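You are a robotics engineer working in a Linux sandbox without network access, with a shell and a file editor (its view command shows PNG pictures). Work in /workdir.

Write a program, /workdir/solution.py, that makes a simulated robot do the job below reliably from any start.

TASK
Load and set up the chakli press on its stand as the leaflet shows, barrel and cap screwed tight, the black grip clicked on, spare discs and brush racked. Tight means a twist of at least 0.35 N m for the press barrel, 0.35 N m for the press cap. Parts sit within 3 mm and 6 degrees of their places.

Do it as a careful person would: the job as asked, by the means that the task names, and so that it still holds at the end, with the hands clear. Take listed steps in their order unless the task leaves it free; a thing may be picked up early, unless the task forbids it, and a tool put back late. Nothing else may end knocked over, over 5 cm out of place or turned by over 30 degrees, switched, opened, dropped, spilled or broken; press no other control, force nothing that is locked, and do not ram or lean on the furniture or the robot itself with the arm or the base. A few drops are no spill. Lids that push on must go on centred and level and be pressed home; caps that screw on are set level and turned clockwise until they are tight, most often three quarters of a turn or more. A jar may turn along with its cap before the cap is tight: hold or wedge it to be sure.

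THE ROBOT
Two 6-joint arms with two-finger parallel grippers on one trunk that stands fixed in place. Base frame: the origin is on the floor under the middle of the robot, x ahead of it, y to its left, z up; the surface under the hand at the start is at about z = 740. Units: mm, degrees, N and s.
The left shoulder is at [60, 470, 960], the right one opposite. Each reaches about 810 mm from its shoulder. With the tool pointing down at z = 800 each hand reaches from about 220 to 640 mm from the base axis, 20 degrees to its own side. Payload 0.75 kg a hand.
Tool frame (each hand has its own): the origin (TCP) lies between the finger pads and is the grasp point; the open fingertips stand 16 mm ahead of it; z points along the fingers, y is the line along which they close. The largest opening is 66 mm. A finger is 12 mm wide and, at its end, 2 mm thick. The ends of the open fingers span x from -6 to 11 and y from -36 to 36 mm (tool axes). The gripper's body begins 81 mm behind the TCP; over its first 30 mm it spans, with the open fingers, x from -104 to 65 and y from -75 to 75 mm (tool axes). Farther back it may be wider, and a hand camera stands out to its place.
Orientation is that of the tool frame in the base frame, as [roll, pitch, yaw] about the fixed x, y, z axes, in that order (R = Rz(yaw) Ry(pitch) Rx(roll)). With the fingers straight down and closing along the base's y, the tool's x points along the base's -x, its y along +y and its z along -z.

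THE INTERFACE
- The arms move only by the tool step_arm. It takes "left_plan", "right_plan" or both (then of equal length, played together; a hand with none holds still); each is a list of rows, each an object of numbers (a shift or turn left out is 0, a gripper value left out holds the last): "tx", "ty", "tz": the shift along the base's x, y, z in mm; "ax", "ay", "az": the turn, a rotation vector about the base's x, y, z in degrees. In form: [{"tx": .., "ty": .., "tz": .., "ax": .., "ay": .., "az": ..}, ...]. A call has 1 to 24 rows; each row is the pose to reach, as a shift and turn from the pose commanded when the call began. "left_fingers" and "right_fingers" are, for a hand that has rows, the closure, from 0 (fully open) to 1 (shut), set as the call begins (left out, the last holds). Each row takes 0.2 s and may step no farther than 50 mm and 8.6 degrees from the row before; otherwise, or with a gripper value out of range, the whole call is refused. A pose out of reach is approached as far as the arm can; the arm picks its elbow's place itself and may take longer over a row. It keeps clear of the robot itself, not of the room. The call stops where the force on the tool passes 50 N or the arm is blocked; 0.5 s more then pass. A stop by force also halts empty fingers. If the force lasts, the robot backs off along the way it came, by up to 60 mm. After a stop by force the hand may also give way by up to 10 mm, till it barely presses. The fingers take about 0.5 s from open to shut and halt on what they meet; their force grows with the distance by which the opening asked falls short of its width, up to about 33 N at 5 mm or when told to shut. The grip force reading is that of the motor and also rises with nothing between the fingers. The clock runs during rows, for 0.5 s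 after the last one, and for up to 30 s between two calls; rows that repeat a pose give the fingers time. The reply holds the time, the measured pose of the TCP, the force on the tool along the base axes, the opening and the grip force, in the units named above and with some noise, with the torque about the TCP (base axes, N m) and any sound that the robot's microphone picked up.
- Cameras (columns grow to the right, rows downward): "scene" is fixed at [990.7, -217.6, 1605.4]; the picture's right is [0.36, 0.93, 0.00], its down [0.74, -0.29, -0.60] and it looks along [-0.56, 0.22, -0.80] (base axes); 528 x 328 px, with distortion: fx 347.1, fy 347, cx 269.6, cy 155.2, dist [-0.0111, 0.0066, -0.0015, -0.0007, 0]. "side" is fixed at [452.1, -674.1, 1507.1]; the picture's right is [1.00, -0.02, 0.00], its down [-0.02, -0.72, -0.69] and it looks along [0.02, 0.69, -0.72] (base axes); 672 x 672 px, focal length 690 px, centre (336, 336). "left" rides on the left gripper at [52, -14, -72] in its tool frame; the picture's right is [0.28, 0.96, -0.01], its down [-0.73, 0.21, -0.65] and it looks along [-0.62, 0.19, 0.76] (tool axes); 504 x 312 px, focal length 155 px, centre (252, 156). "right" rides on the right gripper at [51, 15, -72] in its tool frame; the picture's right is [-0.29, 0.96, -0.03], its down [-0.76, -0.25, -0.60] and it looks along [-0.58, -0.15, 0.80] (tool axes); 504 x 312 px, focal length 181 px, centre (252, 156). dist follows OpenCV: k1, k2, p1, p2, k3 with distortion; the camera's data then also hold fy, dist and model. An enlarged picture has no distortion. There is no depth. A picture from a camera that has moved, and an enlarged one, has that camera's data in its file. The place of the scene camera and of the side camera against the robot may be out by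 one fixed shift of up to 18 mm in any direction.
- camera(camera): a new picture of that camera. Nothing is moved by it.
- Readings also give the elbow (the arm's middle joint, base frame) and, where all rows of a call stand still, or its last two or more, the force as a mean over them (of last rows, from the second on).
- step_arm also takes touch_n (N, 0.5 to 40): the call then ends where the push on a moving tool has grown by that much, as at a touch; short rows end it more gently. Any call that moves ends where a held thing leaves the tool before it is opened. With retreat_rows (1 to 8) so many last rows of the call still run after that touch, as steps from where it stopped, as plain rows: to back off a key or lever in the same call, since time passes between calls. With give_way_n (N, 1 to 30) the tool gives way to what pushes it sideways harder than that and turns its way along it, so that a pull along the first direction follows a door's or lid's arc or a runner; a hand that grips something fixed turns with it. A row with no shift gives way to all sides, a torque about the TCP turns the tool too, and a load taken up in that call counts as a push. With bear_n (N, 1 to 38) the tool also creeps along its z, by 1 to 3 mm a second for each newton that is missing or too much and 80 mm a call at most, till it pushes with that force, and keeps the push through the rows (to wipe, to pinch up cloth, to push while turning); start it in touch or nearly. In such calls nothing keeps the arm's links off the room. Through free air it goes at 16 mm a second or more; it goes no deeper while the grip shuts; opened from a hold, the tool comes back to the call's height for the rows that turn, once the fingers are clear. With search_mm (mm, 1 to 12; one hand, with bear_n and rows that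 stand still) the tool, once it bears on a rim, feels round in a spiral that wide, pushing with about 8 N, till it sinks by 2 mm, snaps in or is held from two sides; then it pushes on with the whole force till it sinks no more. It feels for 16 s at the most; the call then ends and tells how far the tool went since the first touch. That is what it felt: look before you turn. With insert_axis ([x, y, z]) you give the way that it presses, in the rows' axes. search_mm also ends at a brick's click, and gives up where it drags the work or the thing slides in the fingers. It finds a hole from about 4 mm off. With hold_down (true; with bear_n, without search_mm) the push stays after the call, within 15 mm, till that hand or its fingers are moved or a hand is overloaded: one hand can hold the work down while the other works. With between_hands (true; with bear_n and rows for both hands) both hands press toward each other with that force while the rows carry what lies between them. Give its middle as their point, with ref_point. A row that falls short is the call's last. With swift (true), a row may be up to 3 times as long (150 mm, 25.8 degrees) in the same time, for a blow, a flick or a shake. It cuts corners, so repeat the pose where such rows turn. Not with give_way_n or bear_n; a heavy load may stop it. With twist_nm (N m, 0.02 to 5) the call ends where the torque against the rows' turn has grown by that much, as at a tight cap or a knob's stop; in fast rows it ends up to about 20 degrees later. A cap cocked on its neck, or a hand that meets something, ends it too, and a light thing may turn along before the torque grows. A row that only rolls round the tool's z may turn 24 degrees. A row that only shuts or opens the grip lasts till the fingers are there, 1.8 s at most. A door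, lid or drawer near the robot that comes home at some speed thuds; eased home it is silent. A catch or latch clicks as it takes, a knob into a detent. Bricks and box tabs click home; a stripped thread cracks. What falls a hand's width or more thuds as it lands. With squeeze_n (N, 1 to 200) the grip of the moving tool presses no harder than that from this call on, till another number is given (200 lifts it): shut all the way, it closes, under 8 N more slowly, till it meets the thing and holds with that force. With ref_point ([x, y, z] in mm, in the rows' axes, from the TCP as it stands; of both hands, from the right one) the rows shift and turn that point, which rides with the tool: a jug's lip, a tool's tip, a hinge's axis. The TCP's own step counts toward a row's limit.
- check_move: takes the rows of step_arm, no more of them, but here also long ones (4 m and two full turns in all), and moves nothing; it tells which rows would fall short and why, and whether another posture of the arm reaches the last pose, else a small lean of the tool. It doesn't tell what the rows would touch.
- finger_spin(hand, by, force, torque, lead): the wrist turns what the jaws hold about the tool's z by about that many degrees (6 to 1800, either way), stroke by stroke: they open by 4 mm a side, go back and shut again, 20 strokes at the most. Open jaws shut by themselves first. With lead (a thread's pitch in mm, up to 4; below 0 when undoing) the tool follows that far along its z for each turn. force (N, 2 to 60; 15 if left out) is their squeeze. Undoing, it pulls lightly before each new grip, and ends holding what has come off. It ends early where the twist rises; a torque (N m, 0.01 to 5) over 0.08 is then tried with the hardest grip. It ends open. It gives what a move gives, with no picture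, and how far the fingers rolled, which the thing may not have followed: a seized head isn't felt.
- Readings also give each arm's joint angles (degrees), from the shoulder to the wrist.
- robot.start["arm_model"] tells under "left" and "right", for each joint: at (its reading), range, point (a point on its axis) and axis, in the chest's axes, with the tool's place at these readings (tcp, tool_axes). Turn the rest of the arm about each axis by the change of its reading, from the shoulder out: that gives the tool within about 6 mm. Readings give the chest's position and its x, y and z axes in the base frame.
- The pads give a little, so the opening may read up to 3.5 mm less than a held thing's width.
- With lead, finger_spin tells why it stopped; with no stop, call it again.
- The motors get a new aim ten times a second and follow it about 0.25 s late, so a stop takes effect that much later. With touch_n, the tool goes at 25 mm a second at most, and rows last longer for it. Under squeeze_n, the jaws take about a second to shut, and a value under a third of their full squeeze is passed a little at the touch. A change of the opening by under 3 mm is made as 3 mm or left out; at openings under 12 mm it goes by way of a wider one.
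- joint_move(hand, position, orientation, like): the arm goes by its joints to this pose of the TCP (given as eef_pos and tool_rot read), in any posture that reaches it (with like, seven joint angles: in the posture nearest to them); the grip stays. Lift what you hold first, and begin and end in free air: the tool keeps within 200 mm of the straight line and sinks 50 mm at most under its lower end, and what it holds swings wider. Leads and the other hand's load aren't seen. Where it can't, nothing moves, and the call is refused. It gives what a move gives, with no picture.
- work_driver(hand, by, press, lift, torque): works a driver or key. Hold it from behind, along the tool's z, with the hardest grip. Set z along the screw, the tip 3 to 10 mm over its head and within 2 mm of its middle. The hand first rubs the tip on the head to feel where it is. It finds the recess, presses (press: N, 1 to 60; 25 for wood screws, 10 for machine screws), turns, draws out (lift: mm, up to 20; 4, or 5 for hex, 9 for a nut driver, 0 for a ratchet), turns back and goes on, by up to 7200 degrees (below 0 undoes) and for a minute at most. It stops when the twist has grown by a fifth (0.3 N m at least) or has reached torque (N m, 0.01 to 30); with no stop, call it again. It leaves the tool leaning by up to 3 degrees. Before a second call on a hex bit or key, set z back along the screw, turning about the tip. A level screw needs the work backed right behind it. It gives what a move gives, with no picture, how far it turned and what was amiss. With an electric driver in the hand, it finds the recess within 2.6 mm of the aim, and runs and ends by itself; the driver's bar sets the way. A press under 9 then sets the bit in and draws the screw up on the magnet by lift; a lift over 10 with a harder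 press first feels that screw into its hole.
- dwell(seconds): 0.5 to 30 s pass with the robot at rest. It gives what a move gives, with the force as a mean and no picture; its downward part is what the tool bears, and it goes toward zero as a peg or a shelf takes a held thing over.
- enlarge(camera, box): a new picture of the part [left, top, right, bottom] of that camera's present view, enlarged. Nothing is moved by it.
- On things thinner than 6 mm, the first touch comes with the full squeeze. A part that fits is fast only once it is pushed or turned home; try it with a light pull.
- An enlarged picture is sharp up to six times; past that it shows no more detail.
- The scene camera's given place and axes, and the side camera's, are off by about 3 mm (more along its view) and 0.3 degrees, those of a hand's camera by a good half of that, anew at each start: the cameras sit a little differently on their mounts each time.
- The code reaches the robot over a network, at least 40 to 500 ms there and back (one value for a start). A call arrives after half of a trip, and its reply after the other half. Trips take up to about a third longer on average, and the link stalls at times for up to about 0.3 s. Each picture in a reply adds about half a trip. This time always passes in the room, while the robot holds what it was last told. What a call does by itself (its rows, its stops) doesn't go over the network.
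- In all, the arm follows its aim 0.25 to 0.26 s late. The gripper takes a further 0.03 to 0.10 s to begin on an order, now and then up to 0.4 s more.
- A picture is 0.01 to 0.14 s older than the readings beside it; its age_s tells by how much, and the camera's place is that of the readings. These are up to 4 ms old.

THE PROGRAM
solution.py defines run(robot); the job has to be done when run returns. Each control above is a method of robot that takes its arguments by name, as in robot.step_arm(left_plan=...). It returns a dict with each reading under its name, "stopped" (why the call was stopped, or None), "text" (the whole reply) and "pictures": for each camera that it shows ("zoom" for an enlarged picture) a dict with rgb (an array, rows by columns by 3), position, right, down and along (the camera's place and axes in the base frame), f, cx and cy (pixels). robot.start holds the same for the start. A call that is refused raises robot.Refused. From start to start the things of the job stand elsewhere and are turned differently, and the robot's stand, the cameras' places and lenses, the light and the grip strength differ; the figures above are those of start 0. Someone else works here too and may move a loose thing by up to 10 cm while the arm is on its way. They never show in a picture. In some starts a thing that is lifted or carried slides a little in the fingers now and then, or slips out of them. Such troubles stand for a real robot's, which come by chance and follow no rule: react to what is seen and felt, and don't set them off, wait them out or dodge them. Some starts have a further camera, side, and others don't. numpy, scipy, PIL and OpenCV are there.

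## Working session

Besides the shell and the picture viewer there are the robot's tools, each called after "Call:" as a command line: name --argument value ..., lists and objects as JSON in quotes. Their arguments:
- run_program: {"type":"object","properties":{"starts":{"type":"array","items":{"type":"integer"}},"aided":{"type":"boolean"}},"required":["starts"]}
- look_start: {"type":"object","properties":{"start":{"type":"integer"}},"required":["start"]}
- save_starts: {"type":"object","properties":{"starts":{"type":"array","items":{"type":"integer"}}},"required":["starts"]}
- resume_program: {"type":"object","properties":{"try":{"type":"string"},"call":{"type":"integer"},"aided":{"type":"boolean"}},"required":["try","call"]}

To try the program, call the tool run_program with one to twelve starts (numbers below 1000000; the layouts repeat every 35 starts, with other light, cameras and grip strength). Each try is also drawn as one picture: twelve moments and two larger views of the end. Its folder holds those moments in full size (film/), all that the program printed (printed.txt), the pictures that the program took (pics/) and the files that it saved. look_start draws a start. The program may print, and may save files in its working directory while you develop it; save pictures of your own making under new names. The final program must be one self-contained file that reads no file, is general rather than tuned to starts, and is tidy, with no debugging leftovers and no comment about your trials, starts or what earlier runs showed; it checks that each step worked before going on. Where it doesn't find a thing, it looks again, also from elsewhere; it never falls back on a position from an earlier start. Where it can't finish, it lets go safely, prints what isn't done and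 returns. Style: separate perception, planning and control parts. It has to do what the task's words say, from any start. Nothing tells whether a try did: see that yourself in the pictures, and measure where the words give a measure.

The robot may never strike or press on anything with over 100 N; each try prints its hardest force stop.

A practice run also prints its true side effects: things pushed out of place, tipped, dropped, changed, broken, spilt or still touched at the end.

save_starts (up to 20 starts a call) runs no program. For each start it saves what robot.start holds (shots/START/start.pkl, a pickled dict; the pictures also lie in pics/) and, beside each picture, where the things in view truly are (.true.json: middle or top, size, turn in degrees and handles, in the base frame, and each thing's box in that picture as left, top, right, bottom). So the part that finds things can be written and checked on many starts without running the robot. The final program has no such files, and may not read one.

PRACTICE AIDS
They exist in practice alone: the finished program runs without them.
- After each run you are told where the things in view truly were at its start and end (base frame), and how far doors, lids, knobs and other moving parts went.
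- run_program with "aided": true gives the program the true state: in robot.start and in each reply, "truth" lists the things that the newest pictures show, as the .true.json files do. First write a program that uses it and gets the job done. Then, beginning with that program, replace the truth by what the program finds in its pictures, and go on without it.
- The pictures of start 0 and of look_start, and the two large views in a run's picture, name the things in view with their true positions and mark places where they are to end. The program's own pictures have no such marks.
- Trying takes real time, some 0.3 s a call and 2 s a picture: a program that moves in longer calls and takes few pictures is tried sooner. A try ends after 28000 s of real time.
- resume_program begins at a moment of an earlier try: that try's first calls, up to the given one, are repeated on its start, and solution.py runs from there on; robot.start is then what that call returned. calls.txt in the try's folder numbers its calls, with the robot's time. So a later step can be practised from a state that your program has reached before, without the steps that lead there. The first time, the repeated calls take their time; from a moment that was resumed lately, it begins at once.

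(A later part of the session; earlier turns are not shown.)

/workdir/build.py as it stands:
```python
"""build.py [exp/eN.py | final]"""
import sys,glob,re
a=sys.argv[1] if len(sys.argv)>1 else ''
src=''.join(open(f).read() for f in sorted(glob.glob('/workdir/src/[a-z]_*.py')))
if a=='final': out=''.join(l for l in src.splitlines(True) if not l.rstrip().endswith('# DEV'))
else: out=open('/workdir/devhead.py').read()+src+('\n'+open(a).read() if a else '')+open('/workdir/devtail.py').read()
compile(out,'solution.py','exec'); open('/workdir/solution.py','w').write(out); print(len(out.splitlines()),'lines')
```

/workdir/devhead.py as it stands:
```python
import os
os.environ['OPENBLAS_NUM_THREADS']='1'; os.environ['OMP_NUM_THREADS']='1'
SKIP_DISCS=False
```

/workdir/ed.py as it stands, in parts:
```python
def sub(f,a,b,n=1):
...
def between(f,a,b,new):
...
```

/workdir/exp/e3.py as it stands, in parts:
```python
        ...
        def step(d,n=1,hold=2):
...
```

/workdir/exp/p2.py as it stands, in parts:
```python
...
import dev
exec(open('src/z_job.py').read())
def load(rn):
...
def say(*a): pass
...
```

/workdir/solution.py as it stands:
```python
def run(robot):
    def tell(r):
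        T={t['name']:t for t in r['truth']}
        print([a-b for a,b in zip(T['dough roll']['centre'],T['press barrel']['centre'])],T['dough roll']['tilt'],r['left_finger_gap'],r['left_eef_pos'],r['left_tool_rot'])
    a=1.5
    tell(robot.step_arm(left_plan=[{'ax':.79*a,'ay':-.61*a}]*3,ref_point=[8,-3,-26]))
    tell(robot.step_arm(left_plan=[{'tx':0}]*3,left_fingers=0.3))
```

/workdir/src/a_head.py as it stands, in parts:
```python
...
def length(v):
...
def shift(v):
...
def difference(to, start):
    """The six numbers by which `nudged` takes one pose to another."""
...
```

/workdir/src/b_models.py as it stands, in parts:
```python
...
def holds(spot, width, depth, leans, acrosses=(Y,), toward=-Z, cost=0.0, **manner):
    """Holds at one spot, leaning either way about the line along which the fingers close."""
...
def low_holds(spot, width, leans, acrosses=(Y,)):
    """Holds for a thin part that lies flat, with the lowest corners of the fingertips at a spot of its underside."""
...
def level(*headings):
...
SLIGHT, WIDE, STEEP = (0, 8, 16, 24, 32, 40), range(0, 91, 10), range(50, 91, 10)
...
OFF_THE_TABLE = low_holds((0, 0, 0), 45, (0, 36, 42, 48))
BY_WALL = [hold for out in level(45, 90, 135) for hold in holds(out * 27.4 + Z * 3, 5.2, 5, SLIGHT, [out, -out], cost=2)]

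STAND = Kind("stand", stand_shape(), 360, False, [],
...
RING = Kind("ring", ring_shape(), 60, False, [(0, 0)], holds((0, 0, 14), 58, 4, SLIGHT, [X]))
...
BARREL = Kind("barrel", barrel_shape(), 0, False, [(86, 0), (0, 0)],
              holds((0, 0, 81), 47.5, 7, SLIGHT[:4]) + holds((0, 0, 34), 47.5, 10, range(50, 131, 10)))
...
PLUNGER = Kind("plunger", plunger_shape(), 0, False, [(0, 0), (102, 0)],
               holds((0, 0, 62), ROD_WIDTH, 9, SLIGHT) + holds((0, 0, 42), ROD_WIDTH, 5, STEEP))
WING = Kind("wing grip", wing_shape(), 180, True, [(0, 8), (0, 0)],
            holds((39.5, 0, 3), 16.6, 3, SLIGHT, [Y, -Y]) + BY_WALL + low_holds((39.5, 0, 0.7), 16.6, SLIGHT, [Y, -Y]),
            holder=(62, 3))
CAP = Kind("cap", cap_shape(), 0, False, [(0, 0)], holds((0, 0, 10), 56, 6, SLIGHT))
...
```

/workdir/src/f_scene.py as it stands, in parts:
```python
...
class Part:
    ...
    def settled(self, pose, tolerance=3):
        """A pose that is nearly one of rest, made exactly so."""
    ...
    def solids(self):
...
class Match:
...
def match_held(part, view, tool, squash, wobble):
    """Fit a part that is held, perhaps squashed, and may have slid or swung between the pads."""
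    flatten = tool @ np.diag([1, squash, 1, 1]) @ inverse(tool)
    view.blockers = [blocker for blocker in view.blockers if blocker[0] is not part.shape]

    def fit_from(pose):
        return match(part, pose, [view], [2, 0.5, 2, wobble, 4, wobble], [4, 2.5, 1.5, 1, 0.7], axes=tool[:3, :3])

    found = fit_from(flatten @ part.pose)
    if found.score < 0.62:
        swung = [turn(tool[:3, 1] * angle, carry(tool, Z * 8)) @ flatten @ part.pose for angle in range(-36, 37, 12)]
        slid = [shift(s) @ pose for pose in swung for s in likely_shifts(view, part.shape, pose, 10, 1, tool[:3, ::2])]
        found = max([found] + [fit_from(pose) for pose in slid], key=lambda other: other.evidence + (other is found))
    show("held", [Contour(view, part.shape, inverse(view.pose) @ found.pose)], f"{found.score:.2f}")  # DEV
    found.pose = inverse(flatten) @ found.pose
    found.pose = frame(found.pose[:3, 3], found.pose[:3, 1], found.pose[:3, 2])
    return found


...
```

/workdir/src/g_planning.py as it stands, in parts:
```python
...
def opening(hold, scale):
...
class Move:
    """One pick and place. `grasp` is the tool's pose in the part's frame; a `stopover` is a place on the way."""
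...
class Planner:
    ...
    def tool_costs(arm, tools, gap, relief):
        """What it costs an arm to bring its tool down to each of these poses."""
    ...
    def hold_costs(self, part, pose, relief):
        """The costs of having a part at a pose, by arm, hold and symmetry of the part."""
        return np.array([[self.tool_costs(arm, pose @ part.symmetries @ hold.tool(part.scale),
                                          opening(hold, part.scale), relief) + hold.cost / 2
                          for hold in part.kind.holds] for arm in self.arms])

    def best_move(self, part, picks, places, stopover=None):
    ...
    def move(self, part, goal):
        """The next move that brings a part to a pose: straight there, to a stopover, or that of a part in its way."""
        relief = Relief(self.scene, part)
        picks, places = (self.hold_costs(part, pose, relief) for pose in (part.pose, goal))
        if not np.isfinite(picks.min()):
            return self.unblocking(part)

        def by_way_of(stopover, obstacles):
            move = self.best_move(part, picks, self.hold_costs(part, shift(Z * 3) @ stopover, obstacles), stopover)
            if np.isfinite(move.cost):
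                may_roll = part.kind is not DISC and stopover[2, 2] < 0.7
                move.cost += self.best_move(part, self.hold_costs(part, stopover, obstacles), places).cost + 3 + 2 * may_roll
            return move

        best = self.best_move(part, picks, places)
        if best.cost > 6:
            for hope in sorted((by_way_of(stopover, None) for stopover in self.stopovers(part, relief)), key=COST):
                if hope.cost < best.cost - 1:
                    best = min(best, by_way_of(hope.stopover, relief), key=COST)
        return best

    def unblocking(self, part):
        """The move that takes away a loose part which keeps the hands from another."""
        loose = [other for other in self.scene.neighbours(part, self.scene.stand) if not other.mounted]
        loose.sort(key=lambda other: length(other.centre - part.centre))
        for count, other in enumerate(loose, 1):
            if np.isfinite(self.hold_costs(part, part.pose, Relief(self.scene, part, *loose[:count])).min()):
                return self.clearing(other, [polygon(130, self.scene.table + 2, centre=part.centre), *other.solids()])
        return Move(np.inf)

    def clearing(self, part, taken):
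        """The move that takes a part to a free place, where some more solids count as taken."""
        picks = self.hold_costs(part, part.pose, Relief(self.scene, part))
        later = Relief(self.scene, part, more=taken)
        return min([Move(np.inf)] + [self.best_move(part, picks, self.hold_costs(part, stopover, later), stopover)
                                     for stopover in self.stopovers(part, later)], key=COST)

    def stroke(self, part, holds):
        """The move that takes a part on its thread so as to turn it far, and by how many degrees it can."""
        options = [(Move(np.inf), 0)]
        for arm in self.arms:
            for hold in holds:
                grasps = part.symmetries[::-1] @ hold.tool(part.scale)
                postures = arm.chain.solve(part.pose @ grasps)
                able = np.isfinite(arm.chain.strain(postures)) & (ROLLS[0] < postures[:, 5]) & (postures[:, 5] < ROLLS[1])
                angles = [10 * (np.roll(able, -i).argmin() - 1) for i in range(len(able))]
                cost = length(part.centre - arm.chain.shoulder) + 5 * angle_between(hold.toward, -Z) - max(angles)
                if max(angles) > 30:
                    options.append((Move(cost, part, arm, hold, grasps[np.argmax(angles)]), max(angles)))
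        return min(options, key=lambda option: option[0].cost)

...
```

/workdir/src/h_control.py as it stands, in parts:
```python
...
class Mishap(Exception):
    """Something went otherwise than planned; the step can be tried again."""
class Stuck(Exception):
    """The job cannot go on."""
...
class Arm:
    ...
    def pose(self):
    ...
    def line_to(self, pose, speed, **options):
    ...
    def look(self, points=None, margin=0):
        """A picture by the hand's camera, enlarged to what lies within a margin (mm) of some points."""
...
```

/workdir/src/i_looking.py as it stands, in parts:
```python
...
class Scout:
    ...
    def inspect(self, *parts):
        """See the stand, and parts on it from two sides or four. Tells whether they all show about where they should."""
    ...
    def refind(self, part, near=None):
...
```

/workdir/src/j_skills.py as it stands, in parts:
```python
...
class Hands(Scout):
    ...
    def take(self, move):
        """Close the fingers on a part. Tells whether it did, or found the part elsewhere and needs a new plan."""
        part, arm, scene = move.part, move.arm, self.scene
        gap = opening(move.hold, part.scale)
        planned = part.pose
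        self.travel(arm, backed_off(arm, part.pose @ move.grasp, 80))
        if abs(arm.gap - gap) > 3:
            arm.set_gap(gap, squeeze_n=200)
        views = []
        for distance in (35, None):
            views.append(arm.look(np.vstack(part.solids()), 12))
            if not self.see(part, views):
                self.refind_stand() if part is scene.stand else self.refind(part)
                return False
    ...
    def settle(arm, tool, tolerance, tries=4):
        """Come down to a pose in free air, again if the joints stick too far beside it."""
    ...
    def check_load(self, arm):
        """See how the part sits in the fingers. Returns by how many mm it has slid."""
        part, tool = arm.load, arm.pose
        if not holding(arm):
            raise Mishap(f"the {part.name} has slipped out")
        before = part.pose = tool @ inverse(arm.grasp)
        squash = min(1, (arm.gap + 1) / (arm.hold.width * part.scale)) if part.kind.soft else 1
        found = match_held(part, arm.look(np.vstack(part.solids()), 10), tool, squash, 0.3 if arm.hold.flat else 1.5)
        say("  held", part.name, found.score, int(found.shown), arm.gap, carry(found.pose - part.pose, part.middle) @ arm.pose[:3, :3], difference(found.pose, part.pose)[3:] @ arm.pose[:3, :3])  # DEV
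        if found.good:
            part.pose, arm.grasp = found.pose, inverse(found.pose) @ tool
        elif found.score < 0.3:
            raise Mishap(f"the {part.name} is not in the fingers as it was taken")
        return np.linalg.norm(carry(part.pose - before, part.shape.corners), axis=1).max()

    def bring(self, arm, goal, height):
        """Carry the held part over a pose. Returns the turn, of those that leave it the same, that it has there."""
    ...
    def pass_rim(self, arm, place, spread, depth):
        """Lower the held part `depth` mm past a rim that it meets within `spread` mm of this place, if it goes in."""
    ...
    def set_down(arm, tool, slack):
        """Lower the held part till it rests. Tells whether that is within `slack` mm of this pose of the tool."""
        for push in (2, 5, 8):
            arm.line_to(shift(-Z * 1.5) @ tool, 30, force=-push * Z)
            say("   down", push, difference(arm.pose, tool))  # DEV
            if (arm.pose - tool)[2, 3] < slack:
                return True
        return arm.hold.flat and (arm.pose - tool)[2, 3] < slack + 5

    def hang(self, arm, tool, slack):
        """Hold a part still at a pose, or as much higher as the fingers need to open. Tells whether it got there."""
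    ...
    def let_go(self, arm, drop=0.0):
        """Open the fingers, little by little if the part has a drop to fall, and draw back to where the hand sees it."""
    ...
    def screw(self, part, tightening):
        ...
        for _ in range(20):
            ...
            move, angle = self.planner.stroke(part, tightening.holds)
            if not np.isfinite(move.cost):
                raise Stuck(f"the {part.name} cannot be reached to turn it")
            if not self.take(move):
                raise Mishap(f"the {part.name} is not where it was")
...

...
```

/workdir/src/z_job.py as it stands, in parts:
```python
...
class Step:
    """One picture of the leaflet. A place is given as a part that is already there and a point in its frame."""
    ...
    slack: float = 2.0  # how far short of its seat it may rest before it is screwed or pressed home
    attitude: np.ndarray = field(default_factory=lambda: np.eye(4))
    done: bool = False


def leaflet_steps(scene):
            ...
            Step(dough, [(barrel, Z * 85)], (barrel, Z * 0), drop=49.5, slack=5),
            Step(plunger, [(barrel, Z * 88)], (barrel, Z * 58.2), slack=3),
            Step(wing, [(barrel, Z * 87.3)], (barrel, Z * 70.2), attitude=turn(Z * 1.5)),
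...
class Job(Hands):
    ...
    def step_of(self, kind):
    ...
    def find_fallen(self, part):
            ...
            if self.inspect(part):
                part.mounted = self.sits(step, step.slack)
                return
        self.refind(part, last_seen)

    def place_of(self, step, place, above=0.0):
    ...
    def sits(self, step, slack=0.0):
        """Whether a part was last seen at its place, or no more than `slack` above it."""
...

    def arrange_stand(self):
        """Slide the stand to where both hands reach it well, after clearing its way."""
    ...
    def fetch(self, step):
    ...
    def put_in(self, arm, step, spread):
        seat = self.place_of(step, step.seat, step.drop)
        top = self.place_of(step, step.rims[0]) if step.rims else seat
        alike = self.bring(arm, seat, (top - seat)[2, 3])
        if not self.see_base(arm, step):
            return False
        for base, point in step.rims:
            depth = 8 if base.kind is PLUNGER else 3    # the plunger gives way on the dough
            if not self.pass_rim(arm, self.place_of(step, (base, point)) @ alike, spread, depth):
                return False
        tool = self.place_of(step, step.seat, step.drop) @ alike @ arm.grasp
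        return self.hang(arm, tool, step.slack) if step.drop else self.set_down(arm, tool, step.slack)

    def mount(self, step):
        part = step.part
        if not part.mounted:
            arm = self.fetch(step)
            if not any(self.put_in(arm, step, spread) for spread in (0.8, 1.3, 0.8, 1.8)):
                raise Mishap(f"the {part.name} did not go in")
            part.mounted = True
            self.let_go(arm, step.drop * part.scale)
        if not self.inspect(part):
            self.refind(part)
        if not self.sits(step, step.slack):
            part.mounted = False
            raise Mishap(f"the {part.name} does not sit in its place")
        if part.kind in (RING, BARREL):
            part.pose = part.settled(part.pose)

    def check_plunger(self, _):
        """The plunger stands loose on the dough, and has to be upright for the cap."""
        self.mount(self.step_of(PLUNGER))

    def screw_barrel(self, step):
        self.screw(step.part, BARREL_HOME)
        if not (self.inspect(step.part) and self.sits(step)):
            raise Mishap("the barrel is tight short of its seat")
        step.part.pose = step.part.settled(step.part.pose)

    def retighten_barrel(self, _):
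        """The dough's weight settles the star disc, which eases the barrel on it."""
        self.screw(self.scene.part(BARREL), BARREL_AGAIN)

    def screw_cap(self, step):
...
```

```bash
cd /workdir && cat > e.py <<'E'
from ed import *
# wing: across its ring
sub('b_models.py','''BY_WALL = [hold for out in level(45, 90, 135) for hold in holds(out * 27.4 + Z * 3, 5.2, 5, SLIGHT, [out, -out], cost=2)]
''','''BESIDE_WINGS = level(50, 70, 90, 110, 130)
''')
sub('b_models.py','''            holds((39.5, 0, 3), 16.6, 3, SLIGHT, [Y, -Y]) + BY_WALL + low_holds((39.5, 0, 0.7), 16.6, SLIGHT, [Y, -Y]),
            holder=(62, 3))''','''            holds((0, 0, 3), 60, 5, SLIGHT, BESIDE_WINGS) + low_holds((0, 0, 0), 60, SLIGHT, BESIDE_WINGS), holder=(62, 3))''')
# held fits
sub('f_scene.py','''        found = max([found] + [fit_from(pose) for pose in slid], key=lambda other: other.evidence + (other is found))''',
'''        found = max([found] + [fit_from(pose) for pose in slid],
                    key=lambda other: (other.score - (0.25 if other is found else 0.3)) * other.shown)''')
sub('j_skills.py','''        found = match_held(part, arm.look(np.vstack(part.solids()), 10), tool, squash, 0.3 if arm.hold.flat else 1.5)''',
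'''        wobble = 0 if arm.hold.flat or part.kind.soft else 1.5
        found = match_held(part, arm.look(np.vstack(part.solids()), 10), tool, squash, wobble)''')
# planner costs
sub('g_planning.py','''        return np.array([[self.tool_costs(arm, pose @ part.symmetries @ hold.tool(part.scale),
                                          opening(hold, part.scale), relief) + hold.cost / 2
                          for hold in part.kind.holds] for arm in self.arms])
''','''        def costs(arm, hold):
            lever = length((pose[:3, :3] @ (hold.spot * part.scale - part.middle))[:2])
            tools = pose @ part.symmetries @ hold.tool(part.scale)
            return self.tool_costs(arm, tools, opening(hold, part.scale), relief) + hold.cost / 2 + (lever / 25) ** 4

        return np.array([[costs(arm, hold) for hold in part.kind.holds] for arm in self.arms])

    @staticmethod
    def blindness(part, pose):
        """A cost, by hold and symmetry, for a hand that leans so far onto its camera that it judges the seat badly."""
        rises = np.array([(pose @ part.symmetries @ hold.tool(part.scale))[:, 2, 0] for hold in part.kind.holds])
        return (np.minimum(rises, 0) / 0.7) ** 8
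''')
sub('g_planning.py','''        if not np.isfinite(picks.min()):
            return self.unblocking(part)
''','''        if not np.isfinite(picks.min()):
            return self.unblocking(part)
        places += self.blindness(part, goal)
''')
# set down / push home
sub('j_skills.py','''        """Lower the held part till it rests. Tells whether that is within `slack` mm of this pose of the tool."""''',
'''        """Lower the held part till it rests, pushing if that is over `slack` mm short. Tells whether it came near."""''')
sub('j_skills.py','''        return arm.hold.flat and (arm.pose - tool)[2, 3] < slack + 5
''','''        return (arm.pose - tool)[2, 3] < slack + 5

    @staticmethod
    def push_home(arm, tool):
        """Push the held part down a bore that grips it, with little more force than that takes."""
        push = 0
        for _ in range(30):
            short = (arm.pose - tool)[2, 3]
            if short < 0.8 or push > 28:
                break
            aim = max(short - 6, 0)
            arm.line_to(shift(Z * aim) @ tool, 20, force=-push * Z)
            say("   push", push, arm.force[2], difference(arm.pose, tool))  # DEV
            push += np.clip(0.6 * ((arm.pose - tool)[2, 3] - aim), -1, 3)

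    def push_on(self, part, seat, holds):
        """Set a part upright and home that is in its bore already, where lifting it would take the press along."""
        move, _ = self.planner.stroke(part, holds)
        if not self.take(move):
            raise Mishap(f"the {part.name} is not where it was")
        arm = move.arm
        tool = min(seat @ part.symmetries @ arm.grasp, key=lambda tool: length(difference(tool, arm.pose)[3:]))
        arm.line_to(shift(Z * max((arm.pose - tool)[2, 3], 0)) @ tool, 15, learn=False)
        self.push_home(arm, tool)
        self.let_go(arm)
''')
sub('j_skills.py','''            if not np.isfinite(move.cost):
                raise Stuck(f"the {part.name} cannot be reached to turn it")
''','')
sub('j_skills.py','''        part, arm, scene = move.part, move.arm, self.scene
        gap =''','''        part, arm, scene = move.part, move.arm, self.scene
        if not np.isfinite(move.cost):
            raise Stuck(f"the {part.name} cannot be reached")
        gap =''')
sub('z_job.py','''            if not np.isfinite(move.cost):
                raise Stuck(f"the {part.name} cannot be reached")
            say("STEP"''','''            np.isfinite(move.cost) and say("STEP"''')
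sub('g_planning.py','''*other.solids()])
        return Move(np.inf)''','''*other.solids()])
        return Move(np.inf, part)''')
sub('g_planning.py','return min([Move(np.inf)] + [self.best_move(part, picks, self.hold_costs(part, stopover, later), stopover)\n                                     for',
 'return min([Move(np.inf, part)] + [self.best_move(part, picks, self.hold_costs(part, stopover, later), stopover)\n                                           for')
sub('g_planning.py','options = [(Move(np.inf), 0)]','options = [(Move(np.inf, part), 0)]')
sub('b_models.py','''BESIDE_WINGS =''','''BY_PIN = holds((0, 0, 80), 6.9, 4.5, (0, 10, 20))     # the fingertips can bear on the shoulder of the plunger's rod
BESIDE_WINGS =''')
sub('z_job.py','''    attitude: np.ndarray''','''    snug: bool = False  # whether the bore past its rim may grip it
    attitude: np.ndarray''')
sub('z_job.py','(barrel, Z * 58.2), slack=3)','(barrel, Z * 58.2), slack=1, snug=True)')
between('z_job.py','''        for base, point in step.rims:
            depth''','''    def screw_barrel''','''        tool = self.place_of(step, step.seat, step.drop) @ alike @ arm.grasp
        if step.snug:
            return self.push_in(arm, tool, (top - seat)[2, 3])
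        for base, point in step.rims:
            depth = 8 if base.kind is PLUNGER else 3    # the plunger gives way on the dough
            if not self.pass_rim(arm, self.place_of(step, (base, point)) @ alike, spread, depth):
                return False
            tool = self.place_of(step, step.seat, step.drop) @ alike @ arm.grasp
        return self.hang(arm, tool, step.slack) if step.drop else self.set_down(arm, tool, step.slack)

    def mount(self, step):
        part = step.part
        if not part.mounted:
            arm = self.fetch(step)
            if not any(self.put_in(arm, step, spread) for spread in (0.8, 1.3, 0.8, 1.8)):
                raise Mishap(f"the {part.name} did not go in")
            part.mounted = True
            self.let_go(arm, step.drop * part.scale)
        elif step.snug and not self.sits(step):
            self.push_on(part, self.place_of(step, step.seat), BY_PIN)
        if not self.inspect(part):
            self.refind(part)
        part.mounted = self.is_in(step)
        if not self.sits(step, step.slack):
            raise Mishap(f"the {part.name} does not sit in its place")
        if part.kind in (RING, BARREL):
            part.pose = part.settled(part.pose)

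    def check_plunger(self, _):
        """The plunger has to be upright for the cap, and the wing grip may have brushed it."""
        self.mount(self.step_of(PLUNGER))

''')
sub('z_job.py','''        tool = self.place_of(step, step.seat, step.drop) @ alike @ arm.grasp
        if step.snug:
            return self.push_in(arm, tool, (top - seat)[2, 3])
''','''        seat = self.place_of(step, step.seat, step.drop) @ alike
        if step.snug:
            return self.push_in(arm, seat @ arm.grasp, height)
''')
sub('z_job.py','''            tool = self.place_of(step, step.seat, step.drop) @ alike @ arm.grasp
        return self.hang(arm, tool, step.slack) if step.drop else self.set_down(arm, tool, step.slack)''','''        return (self.hang if step.drop else self.set_down)(arm, seat @ arm.grasp, step.slack)''')
sub('z_job.py','''        top = self.place_of(step, step.rims[0]) if step.rims else seat
        alike = self.bring(arm, seat, (top - seat)[2, 3])''','''        height = (self.place_of(step, step.rims[0]) - seat)[2, 3] if step.rims else 0
        alike = self.bring(arm, seat, height)''')
sub('z_job.py','''    def arrange_stand(self):''','''    def is_in(self, step):
        """Whether a part was last seen where it needs no lifting: at its place, or with its foot in a snug bore."""
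        if not step.snug:
            return self.sits(step, step.slack)
        off = (step.part.pose - self.place_of(step, step.rims[0]))[:3, 3]
        return length(off[:2]) < 6 and off[2] < -3

    def arrange_stand(self):''')
sub('z_job.py','''                part.mounted = self.sits(step, step.slack)
                return
        self.refind(part, last_seen)''','''                part.mounted = self.is_in(step)
                return
        self.refind(part, last_seen)
        part.mounted = self.is_in(step)''')
sub('j_skills.py','''    def push_on(self''','''    def push_in(self, arm, tool, depth):
        """Push the held part so deep into a bore that may grip it. Tells whether it entered."""
        self.settle(arm, shift(Z * (depth + 3)) @ tool, 0.8)
        arm.load.mounted = True
        self.push_home(arm, tool)
        arm.load.mounted = (arm.pose - tool)[2, 3] < depth - 4
        return arm.load.mounted

    def push_on(self''')
E
python e.py && sed -n '/def find_fallen/,/def place_of/p' src/z_job.py && sed -n '/^def likely_shifts/,/^def /p' src/c_edges.py; cat exp/p2.py | head -50
```

```text
    def find_fallen(self, part):
        """Find a part that has left the fingers: in its seat, if it hung over that, or round about."""
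        last_seen = part.centre
        step = next(step for step in self.steps if step.part is part)
        seat = self.place_of(step, step.seat)
        if length((carry(seat, part.middle) - last_seen)[:2]) < 15:
            part.pose = seat
            if self.inspect(part):
                part.mounted = self.is_in(step)
                return
        self.refind(part, last_seen)
        part.mounted = self.is_in(step)

    def place_of(self, step, place, above=0.0):
def likely_shifts(view, shape, pose, reach, count, plane=None):
    """The shifts across the view (or in a plane), up to `reach` mm, at which a shape best matches the picture."""
    steps = np.linspace(-reach, reach, 29)
    shifts = np.stack(np.meshgrid(steps, steps), axis=-1) @ (view.pose[:3, :2] if plane is None else plane).T
    borne, shown = slide(view, shape.thinned(200), pose, shifts.reshape(-1, 3), reach / 14)
    return [shifts[row, column] for _, row, column in summits((borne / (shown + 0.1)).reshape(29, 29), 2, count)]


def vote(views, shape, pose, shifts, step, tile=120):
"""offline whole-plan costs from logged scenes"""
import sys; sys.path.insert(0,'/workdir')
from dev import *
import dev
exec(open('src/z_job.py').read())
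def load(rn):
    f=f'runs/{rn}/scene.pkl'
    if not os.path.exists(f):
        N={}
        for n,k,r in readlog(rn):
            if n=='start': N['start']=r
            if n=='note' and k in('cal','scene'): N[k]=r
            if 'scene' in N: break
        pickle.dump(N,open(f,'wb'))
    N=pickle.load(open(f,'rb')); rb=Stub(); rb.start=N['start']; A=[Arm(rb,h) for h in('left','right')]
    stand,scale,c=N['cal']; sc=Scene(stand,scale); sc.boards,sc.edge,poses=N['scene']
    for p,q in zip(sc.parts,poses): p.pose=q
    if SEED:
        rng=np.random.default_rng([SEED,int(rn.split('start')[1])])
        mid=np.vstack(sc.boards).mean(0); F=sc.edge@shift(carry(inverse(sc.edge),mid)*[0,1,0])
        G=shift([rng.uniform(205,320),rng.uniform(-100,100),F[2,3]])@turn(Z*rng.uniform(-7,7)); M=G@inverse(F)
        for p in [sc.stand,*sc.parts]: p.pose=M@p.pose
        sc.boards=[carry(M,b) for b in sc.boards]; sc.edge=M@sc.edge
        if rng.random()<.3: sc.stand.pose=sc.stand.pose@turn(Z*180)
        b=sc.part(BARREL); b.pose=turn(Z*rng.choice([-60,0,60]),b.centre)@b.pose
    sc.note_holders()
    for a in A: a.offsets,a.mount=c[a.name]; a.measured=a.chain.solve(parking(a))-a.offsets
    return sc,A
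class Sim(Job):
    def __init__(s,rn): s.scene,s.arms=load(rn); s.planner=Planner(s.scene,s.arms); s.active=None; s.out=[]; s.rng=np.random.default_rng(SEED)
    def get_bearings(s): pass
    def drag_stand(s,move):
        sc=s.scene; a=s.planner.stand_cost(sc.stand.pose); g=shift(move)@sc.stand.pose if move.shape==(3,) else move
        d=difference(g,sc.stand.pose)
        sc.move_stand(nudged(g,s.rng.normal(0,1,6)*[3,3,0,0,0,1.5]*(SEED>0))); s.out.append(f'drag({d[0]:.0f},{d[1]:.0f},{d[5]:.0f}){a:.0f}>{s.planner.stand_cost(sc.stand.pose):.0f}')
    def take(s,move):
        part=move.part; a=move.arm; a.load,a.hold,a.grasp=part,move.hold,move.grasp; s.out.append(f'{"d" if part.kind is DISC else part.name[:3]}{a.name[0].upper()}{move.cost:.0f}'); return True
    def put_aside(s,arm,place): arm.load.pose=place; arm.load=None; s.out[-1]+='~'
    def mount(s,step):
        s.step=step; a=s.fetch(step); a.load=None; p=step.part; p.pose=s.place_of(step,step.seat); p.mounted=True
        v=min(s.planner.vantages(a,p,False)[0] for a in s.arms)
        if v>32: s.out.append(f'(v{v:.0f})')
    def screw(s,part,t):
        m,a=s.planner.stroke(part,t.holds); s.out.append(f'scr{a if np.isfinite(m.cost) else m.cost}')
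    def screw_barrel(s,step): pass
    def check_plunger(s,step): pass
    def retighten_barrel(s,step): pass
    def screw_cap(s,step): s.screw(step.part,CAP_HOME)
    def click_grip(s,step):
        grip,cap=step.part,s.scene.part(CAP)
```

```bash
cd /workdir && cat pp; ./pp 0 2>&1 | cut -c1-190 | tail -40
```

```text
#!/bin/bash
# pp SEED... : offline planner over all logged layouts, failures only
cd /workdir; R="$(cat exp/layouts)"
printf '%s\n' "$@" | xargs -P2 -I{} sh -c "BAD=1 SEED={} python exp/p2.py $(echo $R) > /tmp/pp{} 2>&1"
for s in "$@"; do cat /tmp/pp$s; done
```

```bash
cd /workdir && cat exp/layouts | xargs -P2 -n8 python exp/p2.py 2>&1 | sed 's/ d[LR][0-9]*~\?//g' | cut -c1-150; ./pp 1 2 2>&1 | cut -c1-200
```

```text
0 22 3s
0 12 drag(-40,-10,0)6>1 4s
0 33 drag(-20,-50,0)11>2 4s
0 25 blaR0~ drag(-170,40,0)70>3 winL6 8s
0 1 drag(-80,-30,0)50>2 barL12~ 6s
0 32 drag(-90,-30,0)39>1 barL7 6s
0 10 drag(-140,-60,0)26>1 5s
0 8 drag(-50,-20,0)60>14 barL7 bruR4~ 5s
0 13 drag(-70,50,0)12>1 4s
0 9 drag(-130,-40,0)87>1 4s
0 15 drag(-140,30,0)79>11 capL4~ drag(0,30,0)11>7 4s
0 0 drag(-30,0,0)17>8 rinL6 barL7 winL6 5s
0 17 drag(-100,0,0)56>5 bruR3~ 4s
0 11 drag(-110,20,0)10>0 4s
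0 2 blaR0~ drag(-140,-30,0)94>1 4s
0 14 blaL0~ drag(-160,-10,0)90>1 5s
0 18 drag(-50,10,0)41>12 barL9~ bruR4~ 5s
0 7 drag(-70,40,0)10>1 barL6 3s
0 19 drag(-90,10,0)29>2 4s
0 20 drag(-150,10,0)77>1 4s
0 21 drag(-130,-60,0)50>5 4s
0 3 drag(0,40,0)21>6 bruR6 3s
0 4 drag(-160,-20,0)122>1 barL6 bruR6 3s
0 5 drag(-60,-50,0)37>11 barL6 5s
0 6 drag(-70,20,0)41>2 3s
```

```bash
cd /workdir && python build.py && python lint.py
```

```text
2675 lines
```

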